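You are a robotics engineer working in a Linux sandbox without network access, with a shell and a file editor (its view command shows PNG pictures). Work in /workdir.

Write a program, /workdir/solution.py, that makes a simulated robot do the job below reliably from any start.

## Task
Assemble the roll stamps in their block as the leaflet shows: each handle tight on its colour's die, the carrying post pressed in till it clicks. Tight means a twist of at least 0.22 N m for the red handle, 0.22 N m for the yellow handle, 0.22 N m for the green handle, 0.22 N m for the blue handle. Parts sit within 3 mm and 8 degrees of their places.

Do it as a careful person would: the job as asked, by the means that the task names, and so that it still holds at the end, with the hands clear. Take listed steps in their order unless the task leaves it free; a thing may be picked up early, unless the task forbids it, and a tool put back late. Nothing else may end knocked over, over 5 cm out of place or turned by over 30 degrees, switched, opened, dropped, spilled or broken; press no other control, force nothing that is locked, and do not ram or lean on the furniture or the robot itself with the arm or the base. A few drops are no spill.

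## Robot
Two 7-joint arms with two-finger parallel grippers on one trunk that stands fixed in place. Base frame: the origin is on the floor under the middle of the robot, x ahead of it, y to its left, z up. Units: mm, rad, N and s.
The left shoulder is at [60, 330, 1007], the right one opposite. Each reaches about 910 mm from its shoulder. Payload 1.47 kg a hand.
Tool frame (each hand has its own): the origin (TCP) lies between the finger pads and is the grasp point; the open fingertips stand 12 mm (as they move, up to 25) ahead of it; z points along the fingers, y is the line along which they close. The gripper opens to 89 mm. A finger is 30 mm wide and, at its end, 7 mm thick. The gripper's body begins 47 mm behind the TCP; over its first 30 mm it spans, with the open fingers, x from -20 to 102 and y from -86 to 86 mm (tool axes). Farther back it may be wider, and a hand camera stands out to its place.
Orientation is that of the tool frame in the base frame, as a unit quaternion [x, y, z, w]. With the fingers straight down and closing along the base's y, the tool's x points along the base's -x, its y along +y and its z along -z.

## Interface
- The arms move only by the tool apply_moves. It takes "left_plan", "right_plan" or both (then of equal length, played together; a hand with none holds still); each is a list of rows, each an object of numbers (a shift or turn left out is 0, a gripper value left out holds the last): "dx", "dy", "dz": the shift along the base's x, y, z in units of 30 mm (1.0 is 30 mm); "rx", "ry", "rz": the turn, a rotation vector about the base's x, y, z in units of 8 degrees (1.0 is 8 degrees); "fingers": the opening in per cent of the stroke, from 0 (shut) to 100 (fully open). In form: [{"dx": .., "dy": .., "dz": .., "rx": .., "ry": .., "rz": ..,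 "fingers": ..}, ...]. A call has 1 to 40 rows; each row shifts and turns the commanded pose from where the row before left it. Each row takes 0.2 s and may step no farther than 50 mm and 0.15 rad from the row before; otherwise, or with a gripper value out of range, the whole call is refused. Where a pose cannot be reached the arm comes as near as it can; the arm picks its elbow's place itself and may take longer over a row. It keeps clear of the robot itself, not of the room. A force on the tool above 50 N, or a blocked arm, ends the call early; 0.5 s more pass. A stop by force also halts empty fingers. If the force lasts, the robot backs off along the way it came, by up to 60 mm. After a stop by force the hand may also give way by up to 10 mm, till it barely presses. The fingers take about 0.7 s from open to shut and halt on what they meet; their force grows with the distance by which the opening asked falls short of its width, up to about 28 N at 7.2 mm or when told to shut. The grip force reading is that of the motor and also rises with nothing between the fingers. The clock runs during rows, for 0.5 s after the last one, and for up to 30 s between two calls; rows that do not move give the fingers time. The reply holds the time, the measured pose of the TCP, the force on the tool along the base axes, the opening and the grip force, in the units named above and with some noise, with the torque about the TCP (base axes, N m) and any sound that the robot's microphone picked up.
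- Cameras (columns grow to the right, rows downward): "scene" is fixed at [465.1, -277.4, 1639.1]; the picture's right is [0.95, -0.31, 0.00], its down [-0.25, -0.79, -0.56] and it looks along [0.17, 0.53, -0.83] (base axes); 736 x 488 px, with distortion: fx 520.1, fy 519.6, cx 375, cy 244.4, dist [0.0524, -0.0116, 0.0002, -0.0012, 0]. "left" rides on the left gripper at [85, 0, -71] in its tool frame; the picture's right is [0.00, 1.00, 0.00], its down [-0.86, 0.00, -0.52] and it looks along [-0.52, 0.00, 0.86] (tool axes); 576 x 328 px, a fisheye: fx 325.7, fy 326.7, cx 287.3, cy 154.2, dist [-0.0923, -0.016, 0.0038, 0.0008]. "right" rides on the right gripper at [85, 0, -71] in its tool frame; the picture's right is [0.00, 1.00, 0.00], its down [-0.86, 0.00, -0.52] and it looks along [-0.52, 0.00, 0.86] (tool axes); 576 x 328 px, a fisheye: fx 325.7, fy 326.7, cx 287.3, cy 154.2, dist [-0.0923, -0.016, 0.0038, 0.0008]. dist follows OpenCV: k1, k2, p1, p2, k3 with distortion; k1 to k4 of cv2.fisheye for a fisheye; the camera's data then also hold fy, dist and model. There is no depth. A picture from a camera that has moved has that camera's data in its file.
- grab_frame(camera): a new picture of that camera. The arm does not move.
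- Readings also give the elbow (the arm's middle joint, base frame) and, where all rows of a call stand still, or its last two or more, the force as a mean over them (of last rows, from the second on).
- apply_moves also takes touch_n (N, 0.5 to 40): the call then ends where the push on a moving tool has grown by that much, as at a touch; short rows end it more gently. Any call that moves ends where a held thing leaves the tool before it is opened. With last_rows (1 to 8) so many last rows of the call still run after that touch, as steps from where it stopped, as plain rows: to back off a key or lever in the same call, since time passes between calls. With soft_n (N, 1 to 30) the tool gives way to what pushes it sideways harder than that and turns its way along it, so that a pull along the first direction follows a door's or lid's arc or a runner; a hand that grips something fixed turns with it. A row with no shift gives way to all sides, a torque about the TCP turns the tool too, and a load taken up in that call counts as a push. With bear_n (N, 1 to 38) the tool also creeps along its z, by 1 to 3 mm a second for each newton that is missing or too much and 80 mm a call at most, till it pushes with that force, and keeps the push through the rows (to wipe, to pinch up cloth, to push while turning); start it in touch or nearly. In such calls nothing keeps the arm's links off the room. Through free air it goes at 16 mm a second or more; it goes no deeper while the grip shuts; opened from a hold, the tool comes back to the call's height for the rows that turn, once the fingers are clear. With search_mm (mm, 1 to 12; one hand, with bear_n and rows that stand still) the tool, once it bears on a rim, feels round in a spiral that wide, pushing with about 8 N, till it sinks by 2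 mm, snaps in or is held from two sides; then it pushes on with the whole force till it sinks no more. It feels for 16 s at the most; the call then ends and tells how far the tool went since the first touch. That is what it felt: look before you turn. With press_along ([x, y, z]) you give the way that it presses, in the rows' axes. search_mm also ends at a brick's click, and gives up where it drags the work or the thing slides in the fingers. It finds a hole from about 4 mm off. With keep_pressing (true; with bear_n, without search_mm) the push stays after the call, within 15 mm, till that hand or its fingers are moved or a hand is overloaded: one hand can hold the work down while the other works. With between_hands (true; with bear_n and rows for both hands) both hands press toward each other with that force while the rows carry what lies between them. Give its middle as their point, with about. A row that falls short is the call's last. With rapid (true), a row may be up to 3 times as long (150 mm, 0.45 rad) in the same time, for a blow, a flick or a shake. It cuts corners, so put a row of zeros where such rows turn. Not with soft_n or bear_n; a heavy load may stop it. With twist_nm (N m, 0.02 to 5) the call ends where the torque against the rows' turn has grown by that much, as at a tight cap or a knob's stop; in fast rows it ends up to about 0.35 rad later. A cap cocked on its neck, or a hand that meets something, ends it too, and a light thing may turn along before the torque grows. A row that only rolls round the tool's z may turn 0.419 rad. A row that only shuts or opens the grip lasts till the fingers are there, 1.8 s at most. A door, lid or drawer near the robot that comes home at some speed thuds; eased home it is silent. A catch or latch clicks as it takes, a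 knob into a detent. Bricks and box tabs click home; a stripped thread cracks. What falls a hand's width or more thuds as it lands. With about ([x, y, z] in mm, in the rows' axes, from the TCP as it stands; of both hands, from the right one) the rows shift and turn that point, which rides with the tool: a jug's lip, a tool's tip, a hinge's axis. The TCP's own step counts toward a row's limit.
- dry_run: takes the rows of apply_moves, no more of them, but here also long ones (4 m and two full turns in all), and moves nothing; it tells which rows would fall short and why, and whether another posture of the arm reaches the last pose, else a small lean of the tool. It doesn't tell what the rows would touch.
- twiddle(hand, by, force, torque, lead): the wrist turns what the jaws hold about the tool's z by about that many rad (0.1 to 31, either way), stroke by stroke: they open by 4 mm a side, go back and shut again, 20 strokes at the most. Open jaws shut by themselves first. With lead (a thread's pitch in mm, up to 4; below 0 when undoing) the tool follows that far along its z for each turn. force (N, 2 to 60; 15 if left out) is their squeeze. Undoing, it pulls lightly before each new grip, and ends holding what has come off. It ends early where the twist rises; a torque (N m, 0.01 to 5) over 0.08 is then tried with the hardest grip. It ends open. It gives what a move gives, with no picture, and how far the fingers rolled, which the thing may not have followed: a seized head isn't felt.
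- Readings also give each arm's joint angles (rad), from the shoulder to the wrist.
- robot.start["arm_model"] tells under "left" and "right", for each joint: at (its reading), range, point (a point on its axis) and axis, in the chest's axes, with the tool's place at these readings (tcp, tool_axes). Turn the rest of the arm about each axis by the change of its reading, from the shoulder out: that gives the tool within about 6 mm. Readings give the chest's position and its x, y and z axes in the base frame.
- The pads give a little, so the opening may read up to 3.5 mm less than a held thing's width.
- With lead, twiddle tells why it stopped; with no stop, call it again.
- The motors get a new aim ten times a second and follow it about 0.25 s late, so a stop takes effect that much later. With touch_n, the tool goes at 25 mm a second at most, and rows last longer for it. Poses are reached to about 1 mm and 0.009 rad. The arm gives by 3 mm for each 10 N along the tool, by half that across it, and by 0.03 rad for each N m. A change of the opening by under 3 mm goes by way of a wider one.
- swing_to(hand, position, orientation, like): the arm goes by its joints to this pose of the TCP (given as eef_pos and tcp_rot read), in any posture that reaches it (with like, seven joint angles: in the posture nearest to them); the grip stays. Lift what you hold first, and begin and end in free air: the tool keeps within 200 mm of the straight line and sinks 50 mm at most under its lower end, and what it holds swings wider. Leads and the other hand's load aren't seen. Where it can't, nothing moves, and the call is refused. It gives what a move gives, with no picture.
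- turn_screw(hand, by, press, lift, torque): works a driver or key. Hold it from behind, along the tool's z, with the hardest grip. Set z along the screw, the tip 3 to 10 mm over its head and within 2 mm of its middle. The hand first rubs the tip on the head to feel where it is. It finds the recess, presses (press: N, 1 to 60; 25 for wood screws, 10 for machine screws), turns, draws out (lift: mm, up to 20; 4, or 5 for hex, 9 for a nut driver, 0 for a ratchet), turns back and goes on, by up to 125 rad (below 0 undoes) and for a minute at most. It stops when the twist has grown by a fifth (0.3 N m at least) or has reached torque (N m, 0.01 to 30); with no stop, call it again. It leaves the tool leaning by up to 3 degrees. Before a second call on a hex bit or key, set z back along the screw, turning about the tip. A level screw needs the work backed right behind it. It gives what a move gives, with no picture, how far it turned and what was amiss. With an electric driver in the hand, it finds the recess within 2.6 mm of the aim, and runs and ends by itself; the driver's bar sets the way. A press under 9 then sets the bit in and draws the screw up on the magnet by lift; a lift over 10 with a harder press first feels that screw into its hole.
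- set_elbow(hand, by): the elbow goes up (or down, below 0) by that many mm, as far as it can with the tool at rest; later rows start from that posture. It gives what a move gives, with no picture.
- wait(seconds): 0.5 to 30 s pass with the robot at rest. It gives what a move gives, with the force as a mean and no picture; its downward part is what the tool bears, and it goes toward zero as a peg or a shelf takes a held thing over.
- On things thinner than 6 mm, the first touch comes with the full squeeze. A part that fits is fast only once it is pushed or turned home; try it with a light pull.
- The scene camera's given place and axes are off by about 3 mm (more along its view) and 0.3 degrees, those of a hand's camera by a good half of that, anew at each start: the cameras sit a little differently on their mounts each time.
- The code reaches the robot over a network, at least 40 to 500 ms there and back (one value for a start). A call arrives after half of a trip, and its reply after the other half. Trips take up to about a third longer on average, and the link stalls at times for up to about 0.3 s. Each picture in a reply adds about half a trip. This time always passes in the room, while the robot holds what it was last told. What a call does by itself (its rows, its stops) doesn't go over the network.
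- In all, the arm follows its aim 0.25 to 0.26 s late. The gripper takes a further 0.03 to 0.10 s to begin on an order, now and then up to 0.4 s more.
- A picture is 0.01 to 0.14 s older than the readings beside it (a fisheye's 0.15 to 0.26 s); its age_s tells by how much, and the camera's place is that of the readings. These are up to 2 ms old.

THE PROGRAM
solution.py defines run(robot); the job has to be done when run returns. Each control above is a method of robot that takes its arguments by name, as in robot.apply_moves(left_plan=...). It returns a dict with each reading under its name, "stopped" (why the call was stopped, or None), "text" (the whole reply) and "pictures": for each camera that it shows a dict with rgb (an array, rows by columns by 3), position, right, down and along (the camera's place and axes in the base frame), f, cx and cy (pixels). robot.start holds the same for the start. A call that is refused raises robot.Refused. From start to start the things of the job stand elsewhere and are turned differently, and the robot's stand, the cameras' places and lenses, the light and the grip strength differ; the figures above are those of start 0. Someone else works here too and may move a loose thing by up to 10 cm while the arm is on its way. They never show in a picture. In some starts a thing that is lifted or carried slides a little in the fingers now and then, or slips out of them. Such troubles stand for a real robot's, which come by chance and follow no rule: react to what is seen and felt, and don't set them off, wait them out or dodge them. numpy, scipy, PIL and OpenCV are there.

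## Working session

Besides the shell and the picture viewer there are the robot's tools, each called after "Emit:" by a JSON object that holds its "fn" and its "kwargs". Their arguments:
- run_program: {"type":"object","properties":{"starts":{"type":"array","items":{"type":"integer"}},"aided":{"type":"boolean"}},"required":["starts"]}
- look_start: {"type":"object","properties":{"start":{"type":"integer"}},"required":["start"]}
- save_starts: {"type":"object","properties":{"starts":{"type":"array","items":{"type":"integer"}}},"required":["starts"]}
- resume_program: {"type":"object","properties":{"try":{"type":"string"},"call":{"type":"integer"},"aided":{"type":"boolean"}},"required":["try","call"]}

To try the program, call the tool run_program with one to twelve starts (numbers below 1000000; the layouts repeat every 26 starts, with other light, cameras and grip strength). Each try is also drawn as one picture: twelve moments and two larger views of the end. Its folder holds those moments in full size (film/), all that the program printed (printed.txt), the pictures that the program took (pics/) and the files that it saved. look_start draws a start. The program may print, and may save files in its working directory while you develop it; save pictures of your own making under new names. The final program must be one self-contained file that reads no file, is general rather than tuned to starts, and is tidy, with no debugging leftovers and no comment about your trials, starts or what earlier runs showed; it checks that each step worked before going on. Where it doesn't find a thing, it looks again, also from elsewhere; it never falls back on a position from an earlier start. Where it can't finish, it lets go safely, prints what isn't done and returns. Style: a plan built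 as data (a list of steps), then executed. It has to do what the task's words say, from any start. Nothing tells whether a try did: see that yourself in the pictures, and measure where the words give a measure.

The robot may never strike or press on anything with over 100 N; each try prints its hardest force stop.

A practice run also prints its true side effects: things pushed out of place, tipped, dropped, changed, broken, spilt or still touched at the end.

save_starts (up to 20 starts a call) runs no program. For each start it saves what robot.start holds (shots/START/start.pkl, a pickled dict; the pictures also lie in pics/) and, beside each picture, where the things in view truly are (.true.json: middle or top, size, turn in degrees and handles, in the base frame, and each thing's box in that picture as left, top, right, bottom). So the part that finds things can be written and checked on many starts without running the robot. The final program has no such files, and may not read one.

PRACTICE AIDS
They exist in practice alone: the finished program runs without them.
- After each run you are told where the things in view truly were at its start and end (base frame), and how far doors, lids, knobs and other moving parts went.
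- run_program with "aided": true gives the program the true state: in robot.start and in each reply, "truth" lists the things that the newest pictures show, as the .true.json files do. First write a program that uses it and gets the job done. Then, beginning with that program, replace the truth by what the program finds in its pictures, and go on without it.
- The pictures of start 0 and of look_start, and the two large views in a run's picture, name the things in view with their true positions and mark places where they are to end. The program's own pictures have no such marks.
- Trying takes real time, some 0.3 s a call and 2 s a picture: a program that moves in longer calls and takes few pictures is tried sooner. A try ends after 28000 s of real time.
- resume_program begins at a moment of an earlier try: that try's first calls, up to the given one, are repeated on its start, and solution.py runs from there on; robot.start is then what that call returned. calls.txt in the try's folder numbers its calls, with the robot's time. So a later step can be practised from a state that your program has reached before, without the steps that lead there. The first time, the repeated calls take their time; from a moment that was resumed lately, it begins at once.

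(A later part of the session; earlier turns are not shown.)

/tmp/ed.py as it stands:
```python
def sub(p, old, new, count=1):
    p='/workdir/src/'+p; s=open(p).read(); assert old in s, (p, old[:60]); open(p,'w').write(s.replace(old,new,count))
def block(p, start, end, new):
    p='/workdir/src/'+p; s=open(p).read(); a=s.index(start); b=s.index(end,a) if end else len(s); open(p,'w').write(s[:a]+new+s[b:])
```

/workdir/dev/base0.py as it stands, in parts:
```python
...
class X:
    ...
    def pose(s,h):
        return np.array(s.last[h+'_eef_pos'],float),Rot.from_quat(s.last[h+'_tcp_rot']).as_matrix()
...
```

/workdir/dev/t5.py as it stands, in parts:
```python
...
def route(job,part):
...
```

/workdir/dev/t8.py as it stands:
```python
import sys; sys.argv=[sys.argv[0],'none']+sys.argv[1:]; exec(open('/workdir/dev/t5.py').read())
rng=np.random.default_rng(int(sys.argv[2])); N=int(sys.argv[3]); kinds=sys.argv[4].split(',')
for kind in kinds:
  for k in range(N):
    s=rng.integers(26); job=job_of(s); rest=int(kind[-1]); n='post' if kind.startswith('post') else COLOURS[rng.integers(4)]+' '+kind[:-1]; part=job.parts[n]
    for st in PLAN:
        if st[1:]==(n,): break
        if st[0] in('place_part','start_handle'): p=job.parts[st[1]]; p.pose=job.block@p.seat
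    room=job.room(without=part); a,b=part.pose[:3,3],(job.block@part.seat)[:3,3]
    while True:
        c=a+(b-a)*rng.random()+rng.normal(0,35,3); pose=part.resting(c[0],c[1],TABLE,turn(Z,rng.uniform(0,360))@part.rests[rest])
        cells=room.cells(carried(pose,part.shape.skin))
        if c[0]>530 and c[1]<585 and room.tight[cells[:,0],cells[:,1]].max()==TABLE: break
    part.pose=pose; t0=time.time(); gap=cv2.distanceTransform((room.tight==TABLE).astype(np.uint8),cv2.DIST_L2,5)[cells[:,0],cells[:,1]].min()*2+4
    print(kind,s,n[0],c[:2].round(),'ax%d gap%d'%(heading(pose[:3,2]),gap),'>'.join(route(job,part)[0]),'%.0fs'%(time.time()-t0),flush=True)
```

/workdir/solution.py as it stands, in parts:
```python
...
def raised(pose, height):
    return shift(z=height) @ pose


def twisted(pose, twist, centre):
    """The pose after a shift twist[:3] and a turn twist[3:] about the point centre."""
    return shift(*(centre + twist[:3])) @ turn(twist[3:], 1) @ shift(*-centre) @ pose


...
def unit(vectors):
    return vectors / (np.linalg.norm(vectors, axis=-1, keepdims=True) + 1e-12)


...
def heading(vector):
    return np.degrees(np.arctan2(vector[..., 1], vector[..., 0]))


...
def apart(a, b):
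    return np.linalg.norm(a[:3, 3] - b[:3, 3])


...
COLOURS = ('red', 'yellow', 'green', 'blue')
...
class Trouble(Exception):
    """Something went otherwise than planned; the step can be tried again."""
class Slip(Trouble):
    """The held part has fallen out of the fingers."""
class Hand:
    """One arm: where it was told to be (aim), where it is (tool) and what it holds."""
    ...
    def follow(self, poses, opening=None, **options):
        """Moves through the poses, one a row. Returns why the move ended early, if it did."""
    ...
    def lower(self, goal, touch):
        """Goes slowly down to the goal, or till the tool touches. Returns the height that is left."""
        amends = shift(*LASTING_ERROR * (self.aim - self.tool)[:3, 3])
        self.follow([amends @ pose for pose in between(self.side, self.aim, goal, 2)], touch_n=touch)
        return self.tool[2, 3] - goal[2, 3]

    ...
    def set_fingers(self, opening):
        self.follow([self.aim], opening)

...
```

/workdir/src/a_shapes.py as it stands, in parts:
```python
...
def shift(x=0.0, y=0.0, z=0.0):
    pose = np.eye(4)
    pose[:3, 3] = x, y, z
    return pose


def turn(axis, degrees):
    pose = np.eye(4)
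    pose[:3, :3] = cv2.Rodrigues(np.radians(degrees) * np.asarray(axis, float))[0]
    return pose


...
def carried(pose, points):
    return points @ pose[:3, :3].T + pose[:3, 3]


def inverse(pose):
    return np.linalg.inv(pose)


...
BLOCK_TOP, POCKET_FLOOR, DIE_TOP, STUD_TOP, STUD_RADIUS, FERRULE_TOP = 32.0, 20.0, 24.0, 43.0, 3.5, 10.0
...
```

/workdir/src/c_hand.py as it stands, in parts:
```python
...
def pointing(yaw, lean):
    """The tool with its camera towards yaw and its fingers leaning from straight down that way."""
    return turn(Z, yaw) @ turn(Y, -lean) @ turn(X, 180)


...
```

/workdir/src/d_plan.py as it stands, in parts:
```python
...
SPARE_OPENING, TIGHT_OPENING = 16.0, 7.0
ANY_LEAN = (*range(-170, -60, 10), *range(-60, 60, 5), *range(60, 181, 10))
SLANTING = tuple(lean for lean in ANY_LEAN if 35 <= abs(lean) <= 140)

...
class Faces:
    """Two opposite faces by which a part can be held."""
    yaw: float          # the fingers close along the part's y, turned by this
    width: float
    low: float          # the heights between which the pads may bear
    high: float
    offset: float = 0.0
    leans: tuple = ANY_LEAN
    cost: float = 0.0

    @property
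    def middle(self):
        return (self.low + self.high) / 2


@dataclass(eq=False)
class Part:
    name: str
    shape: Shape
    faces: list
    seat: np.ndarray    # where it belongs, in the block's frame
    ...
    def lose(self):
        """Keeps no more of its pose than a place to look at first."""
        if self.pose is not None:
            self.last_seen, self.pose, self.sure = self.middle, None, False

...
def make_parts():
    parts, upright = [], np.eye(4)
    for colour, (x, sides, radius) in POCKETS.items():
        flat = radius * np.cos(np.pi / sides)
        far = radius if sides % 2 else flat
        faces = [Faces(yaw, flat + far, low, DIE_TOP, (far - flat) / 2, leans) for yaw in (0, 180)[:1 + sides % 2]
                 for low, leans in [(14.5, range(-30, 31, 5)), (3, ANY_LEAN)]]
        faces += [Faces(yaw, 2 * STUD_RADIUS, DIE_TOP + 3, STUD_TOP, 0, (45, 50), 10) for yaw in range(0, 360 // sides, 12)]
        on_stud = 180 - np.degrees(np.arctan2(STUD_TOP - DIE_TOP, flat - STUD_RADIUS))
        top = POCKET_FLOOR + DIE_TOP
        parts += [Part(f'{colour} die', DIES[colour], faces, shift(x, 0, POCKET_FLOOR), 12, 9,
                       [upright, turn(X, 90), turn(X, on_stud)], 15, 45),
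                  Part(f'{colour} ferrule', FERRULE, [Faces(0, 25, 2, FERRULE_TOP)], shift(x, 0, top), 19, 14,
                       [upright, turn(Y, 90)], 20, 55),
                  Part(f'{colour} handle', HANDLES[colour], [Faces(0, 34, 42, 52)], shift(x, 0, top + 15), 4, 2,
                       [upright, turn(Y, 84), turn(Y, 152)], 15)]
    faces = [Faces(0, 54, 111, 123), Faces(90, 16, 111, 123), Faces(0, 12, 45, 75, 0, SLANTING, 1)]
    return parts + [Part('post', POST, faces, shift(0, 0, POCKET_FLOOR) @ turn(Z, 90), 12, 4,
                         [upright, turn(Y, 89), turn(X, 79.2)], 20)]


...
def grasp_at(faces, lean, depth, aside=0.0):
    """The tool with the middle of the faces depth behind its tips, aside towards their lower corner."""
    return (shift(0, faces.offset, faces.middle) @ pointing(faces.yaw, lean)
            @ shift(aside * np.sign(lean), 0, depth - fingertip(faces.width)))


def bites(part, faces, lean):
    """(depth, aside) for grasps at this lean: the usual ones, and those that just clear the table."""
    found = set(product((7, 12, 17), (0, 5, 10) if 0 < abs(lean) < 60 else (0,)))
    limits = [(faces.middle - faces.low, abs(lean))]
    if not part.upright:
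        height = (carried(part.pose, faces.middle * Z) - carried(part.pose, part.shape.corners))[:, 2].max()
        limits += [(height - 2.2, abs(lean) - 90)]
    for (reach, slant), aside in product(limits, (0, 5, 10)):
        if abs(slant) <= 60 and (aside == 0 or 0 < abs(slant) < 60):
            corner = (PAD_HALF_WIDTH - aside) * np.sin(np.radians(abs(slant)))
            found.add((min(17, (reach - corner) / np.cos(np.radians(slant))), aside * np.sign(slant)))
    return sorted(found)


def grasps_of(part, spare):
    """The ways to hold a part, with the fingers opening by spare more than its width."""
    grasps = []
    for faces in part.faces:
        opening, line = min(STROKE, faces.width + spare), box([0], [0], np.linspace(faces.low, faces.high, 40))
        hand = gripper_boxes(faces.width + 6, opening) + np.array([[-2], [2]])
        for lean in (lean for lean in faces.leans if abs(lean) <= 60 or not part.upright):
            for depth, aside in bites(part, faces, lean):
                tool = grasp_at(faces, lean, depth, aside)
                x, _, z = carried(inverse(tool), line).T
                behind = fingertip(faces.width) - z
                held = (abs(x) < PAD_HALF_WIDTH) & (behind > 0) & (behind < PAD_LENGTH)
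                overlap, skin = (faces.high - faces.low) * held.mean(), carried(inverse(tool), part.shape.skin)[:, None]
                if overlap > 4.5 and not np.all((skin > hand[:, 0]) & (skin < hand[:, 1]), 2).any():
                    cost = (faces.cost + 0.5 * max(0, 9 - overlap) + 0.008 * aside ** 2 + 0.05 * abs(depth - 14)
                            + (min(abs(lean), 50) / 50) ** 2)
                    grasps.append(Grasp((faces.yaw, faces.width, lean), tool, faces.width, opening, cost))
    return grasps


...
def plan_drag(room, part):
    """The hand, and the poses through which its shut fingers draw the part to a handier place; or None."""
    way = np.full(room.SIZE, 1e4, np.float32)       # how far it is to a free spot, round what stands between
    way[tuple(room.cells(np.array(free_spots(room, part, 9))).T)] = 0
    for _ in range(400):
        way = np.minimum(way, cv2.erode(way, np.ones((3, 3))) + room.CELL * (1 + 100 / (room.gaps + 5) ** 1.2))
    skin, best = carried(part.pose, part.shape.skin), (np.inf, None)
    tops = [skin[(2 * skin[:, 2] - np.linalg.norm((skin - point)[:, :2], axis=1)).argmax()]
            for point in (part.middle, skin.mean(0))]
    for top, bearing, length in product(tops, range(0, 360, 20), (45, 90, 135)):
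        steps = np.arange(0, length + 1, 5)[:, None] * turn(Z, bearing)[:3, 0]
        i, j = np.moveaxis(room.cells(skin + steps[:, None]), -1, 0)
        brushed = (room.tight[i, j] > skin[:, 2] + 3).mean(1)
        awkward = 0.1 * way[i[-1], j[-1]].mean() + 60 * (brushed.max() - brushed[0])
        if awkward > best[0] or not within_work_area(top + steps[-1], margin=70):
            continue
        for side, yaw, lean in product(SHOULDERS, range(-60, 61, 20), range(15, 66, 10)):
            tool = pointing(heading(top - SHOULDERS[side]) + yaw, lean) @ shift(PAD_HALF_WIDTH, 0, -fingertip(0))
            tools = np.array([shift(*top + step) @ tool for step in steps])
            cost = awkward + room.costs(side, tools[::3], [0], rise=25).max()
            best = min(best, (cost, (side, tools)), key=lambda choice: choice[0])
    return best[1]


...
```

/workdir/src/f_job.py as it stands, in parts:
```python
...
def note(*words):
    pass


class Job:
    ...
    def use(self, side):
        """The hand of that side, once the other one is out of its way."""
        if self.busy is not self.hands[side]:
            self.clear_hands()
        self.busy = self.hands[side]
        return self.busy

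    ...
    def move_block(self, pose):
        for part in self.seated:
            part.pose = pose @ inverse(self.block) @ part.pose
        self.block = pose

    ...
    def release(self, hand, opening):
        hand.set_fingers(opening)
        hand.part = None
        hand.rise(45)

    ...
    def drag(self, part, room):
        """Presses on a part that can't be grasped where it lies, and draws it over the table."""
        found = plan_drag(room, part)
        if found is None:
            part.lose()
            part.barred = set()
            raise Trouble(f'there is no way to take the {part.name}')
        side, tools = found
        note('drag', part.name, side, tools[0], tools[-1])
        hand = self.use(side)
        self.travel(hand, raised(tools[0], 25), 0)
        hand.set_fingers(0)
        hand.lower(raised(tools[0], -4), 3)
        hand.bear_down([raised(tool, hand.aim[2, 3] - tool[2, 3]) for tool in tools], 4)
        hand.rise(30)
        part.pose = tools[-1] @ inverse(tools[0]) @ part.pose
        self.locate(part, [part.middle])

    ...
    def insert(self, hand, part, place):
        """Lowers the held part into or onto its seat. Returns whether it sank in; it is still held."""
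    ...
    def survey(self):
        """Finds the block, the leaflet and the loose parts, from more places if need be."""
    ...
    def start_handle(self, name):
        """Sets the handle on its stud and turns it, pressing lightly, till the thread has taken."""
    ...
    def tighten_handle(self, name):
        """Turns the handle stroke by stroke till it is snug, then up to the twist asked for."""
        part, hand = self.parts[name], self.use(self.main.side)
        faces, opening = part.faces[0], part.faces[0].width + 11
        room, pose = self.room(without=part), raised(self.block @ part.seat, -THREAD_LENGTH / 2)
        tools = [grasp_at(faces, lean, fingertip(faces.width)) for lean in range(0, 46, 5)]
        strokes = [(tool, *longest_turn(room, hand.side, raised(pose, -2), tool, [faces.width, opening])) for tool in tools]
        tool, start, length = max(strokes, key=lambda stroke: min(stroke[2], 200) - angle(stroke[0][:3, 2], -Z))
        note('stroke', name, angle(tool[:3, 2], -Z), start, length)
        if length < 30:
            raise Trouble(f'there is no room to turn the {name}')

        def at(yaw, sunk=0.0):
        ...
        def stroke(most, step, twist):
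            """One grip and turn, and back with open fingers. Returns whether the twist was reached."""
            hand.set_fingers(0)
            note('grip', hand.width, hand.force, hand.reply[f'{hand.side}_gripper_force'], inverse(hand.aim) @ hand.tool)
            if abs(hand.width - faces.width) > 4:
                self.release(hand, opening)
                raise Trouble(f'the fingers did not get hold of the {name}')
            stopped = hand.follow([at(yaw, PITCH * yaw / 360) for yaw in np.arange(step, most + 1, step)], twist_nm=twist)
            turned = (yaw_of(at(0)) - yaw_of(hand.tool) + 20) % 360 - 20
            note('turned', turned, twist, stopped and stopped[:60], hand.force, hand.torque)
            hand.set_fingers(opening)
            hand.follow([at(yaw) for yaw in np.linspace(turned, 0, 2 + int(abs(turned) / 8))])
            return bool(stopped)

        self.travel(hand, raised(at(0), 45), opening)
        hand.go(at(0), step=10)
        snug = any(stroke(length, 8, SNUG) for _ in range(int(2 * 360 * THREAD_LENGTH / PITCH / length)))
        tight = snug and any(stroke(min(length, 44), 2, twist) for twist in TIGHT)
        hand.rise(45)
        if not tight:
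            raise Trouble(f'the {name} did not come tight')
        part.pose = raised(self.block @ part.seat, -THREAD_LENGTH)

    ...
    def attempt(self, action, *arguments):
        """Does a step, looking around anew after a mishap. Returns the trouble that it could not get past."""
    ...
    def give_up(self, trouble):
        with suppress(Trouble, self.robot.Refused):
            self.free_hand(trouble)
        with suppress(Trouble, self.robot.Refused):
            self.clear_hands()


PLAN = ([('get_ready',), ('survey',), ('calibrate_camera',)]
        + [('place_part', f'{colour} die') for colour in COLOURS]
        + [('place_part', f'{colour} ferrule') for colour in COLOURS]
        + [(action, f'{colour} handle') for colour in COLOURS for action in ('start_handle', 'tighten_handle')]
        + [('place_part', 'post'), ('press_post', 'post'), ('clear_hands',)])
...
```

```bash
cd /workdir; cat /tmp/a.txt | tail -7; cat > /tmp/e5.py <<'E'
import sys; sys.path.insert(0,'/workdir/dev')
from ed import *
sub('d_plan.py','''        on_stud =''','''        if sides == 6:      # fallen over, it has only corners to its left and right
            faces += [Faces(90, 2 * radius, 3, DIE_TOP, 0, FROM_BELOW, 2)]
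        on_stud =''')
sub('d_plan.py','''ANY_LEAN = (*range(-170, -60, 10), *range(-60, 60, 5), *range(60, 181, 10))
''','''FROM_BELOW = (*range(-170, -60, 10), *range(70, 181, 10))      # leans of the fingers from a part's axis
ANY_LEAN = (*range(-60, 61, 5), *FROM_BELOW)
''')
E
python3 /tmp/e5.py; export OMP_NUM_THREADS=1; (timeout 560 python3 dev/t8.py 3 22 post1 > /tmp/a.txt 2>&1 &) ; timeout 200 python3 dev/t8.py 1 1 die2;  timeout 400 python3 dev/t8.py 4 12 post2 > /tmp/b.txt 2>&1; sleep 30; cat /tmp/a.txt /tmp/b.txt
```

```text
handle2 23 b [687. -59.] ax106 gap74 L-120r84>R-35r>L15 11s
handle2 16 b [650. -75.] ax83 gap99 L120r84>R-35r>L20 11s
handle2 2 b [640.  18.] ax-172 gap29 L-120r84>R-40r>L15 12s
post2 13 p [816.  29.] ax91 gap16 DR35(-103,-86)>L-55r>L10 7s
post2 8 p [670.  10.] ax112 gap25 L-45r>L15 3s
post2 3 p [810. -29.] ax-103 gap16 R-20r>L15 3s
post2 10 p [750. -22.] ax13 gap8 DR25(-84,-30)>R80r>L20 8s
die2 12 g [809. 466.] ax-179 gap89 L-110r90>L110t45>L0 17s
post1 21 p [832.   0.] ax-150 gap9 DR35(-84,-30)>DR25(-103,-86)>R-70r>L20 24s
post1 2 p [842.  35.] ax100 gap6 DR45(-22,38)>DR45(7,-44)>DL55(-103,-86)>L-55r>L15 51s
post1 9 p [794. -42.] ax149 gap38 DR25(-135,0)>L-60r>L10 8s
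post1 8 p [774. -16.] ax-14 gap6 DR25(-103,-86)>R80r>L20 9s
post1 15 p [798.  -4.] ax-80 gap12 DR35(15,-88)>DR25(-135,0)>R50r>L10 13s
post1 13 p [810. 111.] ax-139 gap20 DL45(22,-38)>DL35(-7,44)>DL45(7,-44)>DL35(-7,44)>DL45(7,-44)>DL35(-7,44)>DL45(7,-44)>DL35(-7,44)>LOOP 70s
post1 0 p [845. -69.] ax106 gap45 DR35(-126,46)>L-55r>L10 8s
post1 0 p [813.  37.] ax25 gap6 DR55(-23,-132)>R110r89>L-45r>L10 17s
post2 16 p [767. -99.] ax23 gap10 DR25(-84,30)>R80r>L20 9s
post2 2 p [809. 110.] ax-120 gap8 DL25(34,28)>DL25(-7,-44)>DL25(-22,-38)>DL25(-67,-116)>R-45r>L15 49s
post2 0 p [795. 149.] ax-102 gap10 DL15(23,132)>DL25(-23,132)>L-50r>L10 17s
post2 18 p [804. 126.] ax-111 gap8 DL15(23,132)>DL25(-23,132)>L-60r>L15 25s
post2 24 p [787.  17.] ax-167 gap6 DR35(-103,-86)>L-30 9s
post2 0 p [829. 174.] ax-82 gap42 DL25(-23,132)>DL25(-23,132)>DL15(-135,0)>L50r>L10 17s
post2 1 p [787. 129.] ax-120 gap6 DL25(15,-88)>DL25(-7,-44)>DR35(-67,-116)>R-45r>L20 17s
post2 3 p [819.  44.] ax166 gap6 DR55(-15,-88)>DR25(-134,0)>L-55r>L10 24s
post2 18 p [ 802. -133.] ax0 gap20 DR25(-90,0)>R80r>L20 12s
post2 16 p [747. -19.] ax172 gap28 L-50r>L15 5s
post2 25 p [783. -27.] ax-166 gap16 DR25(-103,-86)>L-25 4s
post2 7 p [793.  -9.] ax149 gap19 DR35(-126,-46)>R35r>L15 7s
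post2 13 p [625. 173.] ax-8 gap42 DL15(23,-132)>L70r>L10 17s
post2 11 p [818. -66.] ax-68 gap8 DR35(-103,-86)>R55r>L15 7s
post2 23 p [772.  12.] ax3 gap8 DR25(-84,-30)>R80r>L20 10s
```

```bash
cd /workdir; pgrep -af "dev/t8" ; pkill -f dev/t8.py; grep -n "FROM_BELOW" src/*.py; tr -d '\0' < /tmp/a.txt | grep post1 | tail -14; python3 dev/t12.py runs/019_start*
```

```text
src/d_plan.py:6:FROM_BELOW = (*range(-170, -60, 10), *range(70, 181, 10))      # leans of the fingers from a part's axis
src/d_plan.py:7:ANY_LEAN = (*range(-60, 61, 5), *FROM_BELOW)
src/d_plan.py:83:            faces += [Faces(90, 2 * radius, 3, DIE_TOP, 0, FROM_BELOW, 2)]
post1 11 p [800.  21.] ax-177 gap27 DR45(-7,-44)>R-55r>L20 14s
post1 19 p [817.   0.] ax-9 gap15 DL35(-135,0)>L80r>L10 8s
post1 16 p [ 842. -114.] ax177 gap12 R-45r>L15 5s
post1 23 p [786.  -0.] ax-146 gap6 DR25(-103,-86)>R-70r>L20 8s
post1 21 p [861.  -3.] ax-129 gap12 DR45(22,-38)>DR45(-22,38)>DR45(22,-38)>DR45(-22,38)>DR45(22,-38)>DR45(-22,38)>DR45(22,-38)>DR45(-22,38)>LOOP 49s
post1 15 p [832. -18.] ax9 gap49 R110r89>L-55r>L10 8s
post1 2 p [815.  98.] ax171 gap12 NONE 12s
post1 8 p [767. -15.] ax134 gap6 DR25(-135,0)>R50r>L15 8s
post1 11 p [765. -39.] ax-7 gap6 DR35(-67,-116)>R80r>L20 9s
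post1 17 p [830.   7.] ax-114 gap22 DR45(23,-132)>DR35(-67,-116)>R-40r>L15 13s
post1 16 p [777. -26.] ax47 gap23 R100r89>R80r>L20 9s
post1 16 p [850. -49.] ax107 gap14 DR35(-68,57)>DR25(-126,-46)>L-55r>L15 18s
post1 0 p [816. 130.] ax-122 gap16 DL25(-7,44)>DL15(23,132)>!L-60r>L10 16s
post1 4 p [790.  29.] ax122 gap29 L-50r>L10 4s
18 red ferrule l lean35 plan [-103.   87.] touch dz0.1 end dz-34.7 from [726 269 777] t0 moved [-28.  26.] t90
18 green handle r lean15 plan [-69. -58.] touch dz-1.7 NO end dz-31.6 from [682  -3 756] t84 moved [-13.   1.] t84
18 blue handle l lean34 plan [-69. -58.] touch dz-1.9 NO end dz-30.2 from [779 -15 756] t84 moved [-22.  -3.] t84
18 blue handle r lean25 plan [-69. -58.] touch dz-0.6 NO end dz-34.0 from [757 -18 755] t84 moved [-4.  0.] t84
18 blue handle r lean25 plan [-69. -58.] touch dz-0.6 end dz-34.1 from [753 -18 755] t84 moved [-4. -2.] t84
18 blue handle r lean24 plan [-127.  -46.] touch dz-0.9 NO end dz-33.9 from [749 -20 755] t84 moved [-6.  5.] t84
18 blue handle r lean25 plan [-135.    0.] touch dz-0.6 NO end dz-0.7 from [743 -15 755] t84 moved [-133.    1.] t84
19 red ferrule l lean54 plan [-84.  31.] touch dz-0.2 end dz-0.2 from [691 259 745] t0 moved [-84.  31.] t0
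19 red handle l lean34 plan [-8. 44.] touch dz-1.9 NO end dz-8.9 from [673 -47 755] t84 moved [2. 9.] t84
19 red handle l lean45 plan [-42.  15.] touch dz-2.1 NO end dz-9.9 from [675 -38 756] t84 moved [-1. 13.] t84
19 red handle r lean15 plan [-45.   0.] touch dz-1.9 NO end dz-12.5 from [674 -25 756] t84 moved [-4. 12.] t84
19 red handle r lean15 plan [-45.   0.] touch dz-1.7 NO end dz-13.0 from [678 -23 756] t84 moved [-3. 11.] t84
21 red die l lean44 plan [-69.  58.] touch dz-0.5 end dz-45.5 from [912 413 756] t137 moved [ 1. -1.] t137
21 red die l lean45 plan [-69.  58.] touch dz-0.4 end dz-46.1 from [913 412 756] t137 moved [ 1. -2.] t137
21 red die l lean44 plan [-69.  58.] touch dz-1.2 NO end dz-37.5 from [914 410 756] t137 moved [-8.  6.] t137
21 green die l lean24 plan [-23. 133.] touch dz-0.1 end dz-0.3 from [807 269 765] t90 moved [-23. 133.] t90
21 green die l lean15 plan [-69.  58.] touch dz-0.2 NO end dz-18.9 from [784 402 765] t90 moved [-10.  19.] t90
21 green die l lean14 plan [-69.  58.] touch dz-0.1 end dz-3.0 from [774 421 765] t90 moved [-40.  43.] t90
21 green die l lean15 plan [-85.  31.] touch dz-0.2 end dz-20.6 from [734 464 765] t90 moved [-17.   8.] t0
21 green handle l lean14 plan [-85. -31.] touch dz-1.6 end dz-18.1 from [697   5 756] t84 moved [-27. -27.] t84
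21 blue handle r lean14 plan [-69.  58.] touch dz-1.7 NO end dz-35.0 from [ 747 -105  756] t84 moved [-20.   2.] t84
21 blue handle r lean15 plan [-69.  58.] touch dz-0.5 end dz-33.8 from [ 727 -103  755] t84 moved [-15.   0.] t84
21 blue handle l lean34 plan [-103.   87.] touch dz-0.6 end dz-0.6 from [ 712 -103  755] t84 moved [-103.   86.] t84
22 yellow ferrule r lean64 plan [-85. -31.] touch dz-0.2 end dz-0.1 from [670 153 745] t0 moved [-83. -30.] t0
23 red ferrule l lean55 plan [-68. 117.] touch dz-0.1 end dz-0.1 from [669 279 745] t0 moved [-68. 117.] t0
```

```bash
cd /workdir; cat > /tmp/e6.py <<'E'
import sys; sys.path.insert(0,'/workdir/dev')
from ed import *
sub('d_plan.py','''    cost: float = 0.0

    @property
    def middle(self):
        return (self.low + self.high) / 2
''','''    cost: float = 0.0
    frame: np.ndarray = field(default_factory=shift)    # stands in for the part's frame

    @property
    def middle(self):
        return (self.low + self.high) / 2


def end_faces(bottom, top, low, high, leans):
    """Faces across the axis of a fallen part; low and high are distances from that axis."""
    return Faces(0, top - bottom, low, high, 0, leans, 3, shift(z=(bottom + top) / 2) @ turn(X, 90))
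''')
sub('d_plan.py','''    return (shift(0, faces.offset, faces.middle) @ pointing(faces.yaw, lean)''','''    return (faces.frame @ shift(0, faces.offset, faces.middle) @ pointing(faces.yaw, lean)''')
sub('d_plan.py','carried(part.pose, faces.middle * Z)','carried(part.pose @ faces.frame, faces.middle * Z)')
sub('d_plan.py','x, _, z = carried(inverse(tool), line).T','x, _, z = carried(inverse(tool) @ faces.frame, line).T')
sub('d_plan.py',"FERRULE, [Faces(0, 25, 2, FERRULE_TOP)],","FERRULE, [Faces(0, 25, 2, FERRULE_TOP), end_faces(0, FERRULE_TOP, 0, 12, (-45, 0, 45))],")
sub('d_plan.py',"[Faces(0, 34, 42, 52)],","[Faces(0, 34, 42, 52), end_faces(0, 60, -5, 5, (-45, 45))],")
sub('d_plan.py',"Faces(0, 12, 45, 75, 0, SLANTING, 1)]","Faces(0, 12, 45, 75, 0, SLANTING, 1),\n             end_faces(110, 124, 14, 26, SLANTING)]")
E
python3 /tmp/e6.py; export OMP_NUM_THREADS=1; (timeout 400 python3 dev/t8.py 3 22 post1 > /tmp/a1.txt 2>&1 &) ; timeout 420 python3 dev/t8.py 5 10 handle1,ferrule1 > /tmp/b1.txt 2>&1; sleep 20; cat /tmp/a1.txt /tmp/b1.txt
```

```text
post1 21 p [832.   0.] ax-150 gap9 DR35(-84,-30)>DR25(-103,-86)>R-70r>L20 16s
post1 2 p [842.  35.] ax100 gap6 DR45(-22,38)>DR45(7,-44)>DL55(-103,-86)>L-55r>L15 33s
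post1 9 p [794. -42.] ax149 gap38 R-45r89>R-70r>L20 8s
post1 8 p [774. -16.] ax-14 gap6 DR25(-103,-86)>R80r>L20 8s
post1 15 p [798.  -4.] ax-80 gap12 L-130r89>R-35r>L10 8s
post1 13 p [810. 111.] ax-139 gap20 DL45(22,-38)>DL35(-7,44)>DL45(7,-44)>DL35(-7,44)>DL45(7,-44)>DL35(-7,44)>DL45(7,-44)>DL35(-7,44)>LOOP 63s
post1 0 p [845. -69.] ax106 gap45 R-55r89>R-70r>L20 11s
post1 0 p [813.  37.] ax25 gap6 DR55(-23,-132)>R110r89>L-45r>L10 21s
post1 11 p [800.  21.] ax-177 gap27 DR45(-7,-44)>R-55r>L20 18s
post1 19 p [817.   0.] ax-9 gap15 DL35(-135,0)>L80r>L10 9s
post1 16 p [ 842. -114.] ax177 gap12 R-45r>L15 6s
post1 23 p [786.  -0.] ax-146 gap6 DR25(-103,-86)>R-70r>L20 9s
handle1 17 b [653. -61.] ax-125 gap11 R-55r>L15 6s
handle1 19 r [711. -18.] ax-72 gap8 L80r>L10 5s
handle1 20 r [687. -15.] ax85 gap37 L-35r>L10 5s
handle1 19 r [688. -27.] ax-103 gap16 R70r>L10 5s
handle1 2 g [755. -25.] ax100 gap28 R-45r84>L-40r>L15 13s
handle1 11 y [569.  25.] ax-25 gap32 L70r>L10 6s
handle1 12 b [636. -49.] ax121 gap71 R45r>L10 6s
handle1 1 b [577. -94.] ax-111 gap89 R-55r>L15 5s
handle1 20 g [620.   9.] ax73 gap43 L-20 4s
handle1 6 r [ 742. -193.] ax0 gap69 R80r>L15 5s
ferrule1 14 r [685. 376.] ax-39 gap48 L70t55>L0 9s
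ferrule1 19 r [689. 322.] ax130 gap11 L-45r90>L70t55>L5 20s
ferrule1 19 r [636. 273.] ax159 gap60 L-70t55>L5 11s
ferrule1 6 r [600. 269.] ax147 gap75 L-70t55>L0 12s
ferrule1 1 b [532.  72.] ax93 gap55 L-70t55>L10 13s
ferrule1 13 y [645. 240.] ax-171 gap26 L-70t55>L0 11s
ferrule1 17 r [674. 175.] ax-179 gap24 L-70t55>L0 13s
ferrule1 23 g [666.  83.] ax70 gap44 L70t55>L10 13s
ferrule1 16 g [562. 208.] ax56 gap102 L70t55>L10 12s
ferrule1 13 r [644. 345.] ax-24 gap18 L80r90>L70t55>L0 24s
```

```bash
cd /workdir; cat > /tmp/e7.py <<'E'
import sys; sys.path.insert(0,'/workdir/dev')
from ed import *
sub('d_plan.py','''        awkward = 0.1 * way[i[-1], j[-1]].mean() + 60 * (brushed.max() - brushed[0])
''','''        rolling = 0 if part.upright or part.shape.symmetry else abs(np.cross(unit(steps[-1]), part.pose[:3, 2])[2])
        awkward = 0.1 * way[i[-1], j[-1]].mean() + 60 * (brushed.max() - brushed[0]) + 40 * rolling
''')
sub('d_plan.py','product(tops, range(0, 360, 20), (45, 90, 135))','product(tops, np.arange(0, 360, 20) + heading(part.pose[:3, 2]), (45, 90, 135))')
sub('f_job.py','hand.lower(raised(tools[0], -4), 3)','hand.lower(raised(tools[0], -8), 3)')
sub('f_job.py','''        part, hand = self.parts[name], self.use(self.main.side)
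        faces, opening = part.faces[0], part.faces[0].width + 11
''','''        self.start_handle(name)     # does nothing, unless a mishap has taken the handle off its stud
        part, hand = self.parts[name], self.use(self.main.side)
        faces, opening = part.faces[0], part.faces[0].width + 11
''')
sub('f_job.py','''                self.release(hand, opening)
                raise Trouble(f'the fingers did not get hold of the {name}')
            stopped''','''                self.release(hand, opening)
                part.lose()
                raise Trouble(f'the fingers did not get hold of the {name}')
            stopped''')
sub('f_job.py','''        if not tight:
            raise Trouble''','''        if not tight:
            part.lose()
            raise Trouble''')
sub('d_plan.py','self.last_seen, self.pose, self.sure = self.middle, None, False','self.last_seen, self.pose, self.sure, self.seated = self.middle, None, False, False')
E
python3 /tmp/e7.py
cat > dev/drop2.py <<'E'


# ---- practice only: the post and one handle are let go on their way; the block's believed place is upset once
_go = Hand.go; _count = {}; _rng = None; _want = {}
def _dropping_go(self, goal, opening=None, step=30, via=()):
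    if self.part and apart(self.aim, goal) > 100:
        _count[self.part.name] = _count.get(self.part.name, 0) + 1
        if _count[self.part.name] in _want.get(self.part.name, ()):
            poses = route(self.side, [self.aim, *via, goal], 15)
            gone = np.cumsum([apart(a, b) for a, b in zip([self.aim, *poses], poses)])
            self.follow(poses[:max(2, int((gone < _rng.uniform(70, 130)).sum()))]); note('DROP', self.part.name, self.tool)
            self.set_fingers(self.width + 20)
            raise Slip('let go')
    return _go(self, goal, opening, step, via)
Hand.go = _dropping_go
def _run(robot):
    global _rng
    _rng = np.random.default_rng(int(10 * robot.start['left_eef_pos'][0]))
    _want.update({'post': (1,) if _rng.random() < 0.7 else (2,), COLOURS[_rng.integers(4)] + ' handle': (1,), COLOURS[_rng.integers(4)] + ' ferrule': (1,)})
    job = Job(robot); upset = PLAN[[4, 6, 8, 10, 13, 17, 19][_rng.integers(7)]]; untight = COLOURS[_rng.integers(4)] + ' handle'
    for step in PLAN:
        if step == upset:
            a = _rng.uniform(0, 6.28); job.move_block(twisted(job.block, np.r_[20 * np.cos(a), 50 * np.sin(a), 0, 0, 0, _rng.uniform(-10, 10)], job.block[:3, 3])); note('UPSET', step)
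        if step == ('tighten_handle', untight):
            job.parts[untight].lose(); note('FORGET'); job.survey()
        trouble = job.attempt(*step)
        if trouble:
            note('FAILED', step, trouble); print('FAILED', step, trouble); job.give_up(trouble); return
    print('done')
E
dev/build.sh debug; cat dev/drop2.py >> solution.py; rm -rf /tmp/src_020; cp -r src /tmp/src_020; export OMP_NUM_THREADS=1; (timeout 500 python3 dev/t5.py all 0 1 2 3 4 5 6 7 8 9 10 11 12 > /tmp/a2.txt 2>&1 &); timeout 520 python3 dev/t5.py all 13 14 15 16 17 18 19 20 21 22 23 24 25 > /tmp/b2.txt 2>&1; sleep 15; cat /tmp/a2.txt /tmp/b2.txt
```

```text
1656 solution.py
0 L0 L0 L25r>L5 L10 L0 L0 L5 L10 R25r>L10(270;0/270) L10(270;0/270) L15(190;0/270) L15(140;15/150) L55r>L10 35s
1 L0 L0 L5 L10 L0 L0 L5 L10 R10r>L10(270;0/270) L10(270;0/270) L15(190;0/270) L15(140;15/140) R25r>L20 34s
2 L5 L5 L20 L10 L5 L5 L5 L10 R10r>L15(190;0/270) L10(200;0/270) L20(170;5/170) L15(130;15/140) R35r>L15 32s
3 L10 L0 L35r>L5 L15 L0 L0 L5 L15 R10r>L5(270;0/270) L10(270;0/270) L20(180;0/270) L15(110;15/110) R45r>L15 30s
4 L5 L0 L30r>L0 L0 L5 L0 L0 L0 L20(190;0/270) L15(210;0/270) R35r>L10(240;0/270) L10(220;0/270) R30r>L15 24s
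5 L0 L0 L20 L10 L0 L0 L0 L10 R10r>L10(270;0/270) L10(270;0/270) L15(200;0/270) L15(150;15/150) R40r>L10 23s
6 L0 L0 L30r>L10 L15 L0 L0 L10 L15 R15r>L10(270;0/270) L10(230;0/270) L15(150;15/160) L15(100;15/100) R25r>L15 23s
7 L15 L10 L15 L10 L15 L10 L10 L10 R10r>L15(120;25/140) L15(140;15/140) L15(150;25/160) L15(140;15/140) R30r>L15 20s
8 L0 L0 L30r>L10 L15 L0 L0 L10 L20 R5r>L10(270;0/270) L10(260;0/270) L15(160;10/160) L15(100;15/100) R20r>L15 24s
9 L15 L0 L35r>L0 L0 L0 L0 L0 L5 R10r>L10(210;0/270) L10(240;0/270) L20(200;0/270) L15(200;0/270) R20r>L20 24s
10 L15 L10 L40r>L10 L10 L15 L10 L5 L5 R10r>L15(120;25/140) L15(150;15/150) L15(160;10/170) L15(160;15/170) L30 22s
11 L10 L5 L10 L10 L5 L5 L5 L10 L20(180;0/270) L10(200;0/270) L15(170;0/270) R10r>L15(150;15/150) R30r>L15 21s
13 L0 L0 L5 L10 L0 L0 L0 L10 R15r>L10(270;0/270) L10(270;0/270) L15(200;0/270) L20(160;10/160) R60r>L15 36s
14 L0 L5 L20 L10 L0 L0 L5 L10 R15r>L10(270;0/270) L10(250;0/270) L15(180;0/270) L15(135;15/140) R20r>L20 34s
15 L0 L0 L15 L5 L0 L0 L0 L5 L20(270;0/270) L10(270;0/270) L15(220;0/270) L15(170;0/270) R35r>L10 27s
16 L0 L0 L30r>L10 L15 L0 L0 L10 L20 L20(220;0/270) L10(230;0/270) L15(140;20/150) L20(100;15/70) R20r>L15 27s
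17 L20 L5 sL50r>L10 L15 L0 L5 L10 L15 R10r>L10(220;0/270) L15(190;0/270) L15(150;15/160) L15(110;15/110) R25r>L15 24s
18 L0 L5 L40r>L5 L15 L0 L5 L5 L15 L20(190;0/270) L15(200;0/270) L15(160;10/170) L15(125;15/130) R30r>L15 17s
19 L15 L0 L5 L10 L5 L0 L5 L5 L20(190;0/270) L10(220;0/270) L15(190;0/270) L15(160;10/170) L30 15s
20 L0 L5 L15 L15 L0 L5 L10 L20 R10r>L15(210;0/270) L20(190;0/270) L15(145;25/160) L15(90;15/90) R25r>L15 19s
21 L20 L0 L10 L15 L0 L0 L5 L15 R15r>L10(270;0/270) L10(260;0/270) L15(160;15/170) L15(100;15/100) R35r>L15 20s
22 L5 L0 L15 L15 L0 L0 L5 L15 R10r>L10(270;0/270) L10(270;0/270) L15(180;0/270) L15(110;15/120) R25r>L10 20s
23 L0 L0 L35r>L10 L15 L0 L0 L10 L20 L20(230;0/270) L10(250;0/270) L15(150;15/160) L15(90;15/90) R25r>L15 20s
24 L0 L0 L15 L15 L0 L0 L5 L15 R10r>L5(270;0/270) L20(240;0/270) L15(180;0/270) L15(120;15/120) R50r>L15 21s
25 L0 L0 L35r>L5 L15 L0 L0 L5 L15 R15r>L10(270;0/270) L15(240;0/270) L15(170;0/270) L15(120;15/120) R50r>L15 25s
```

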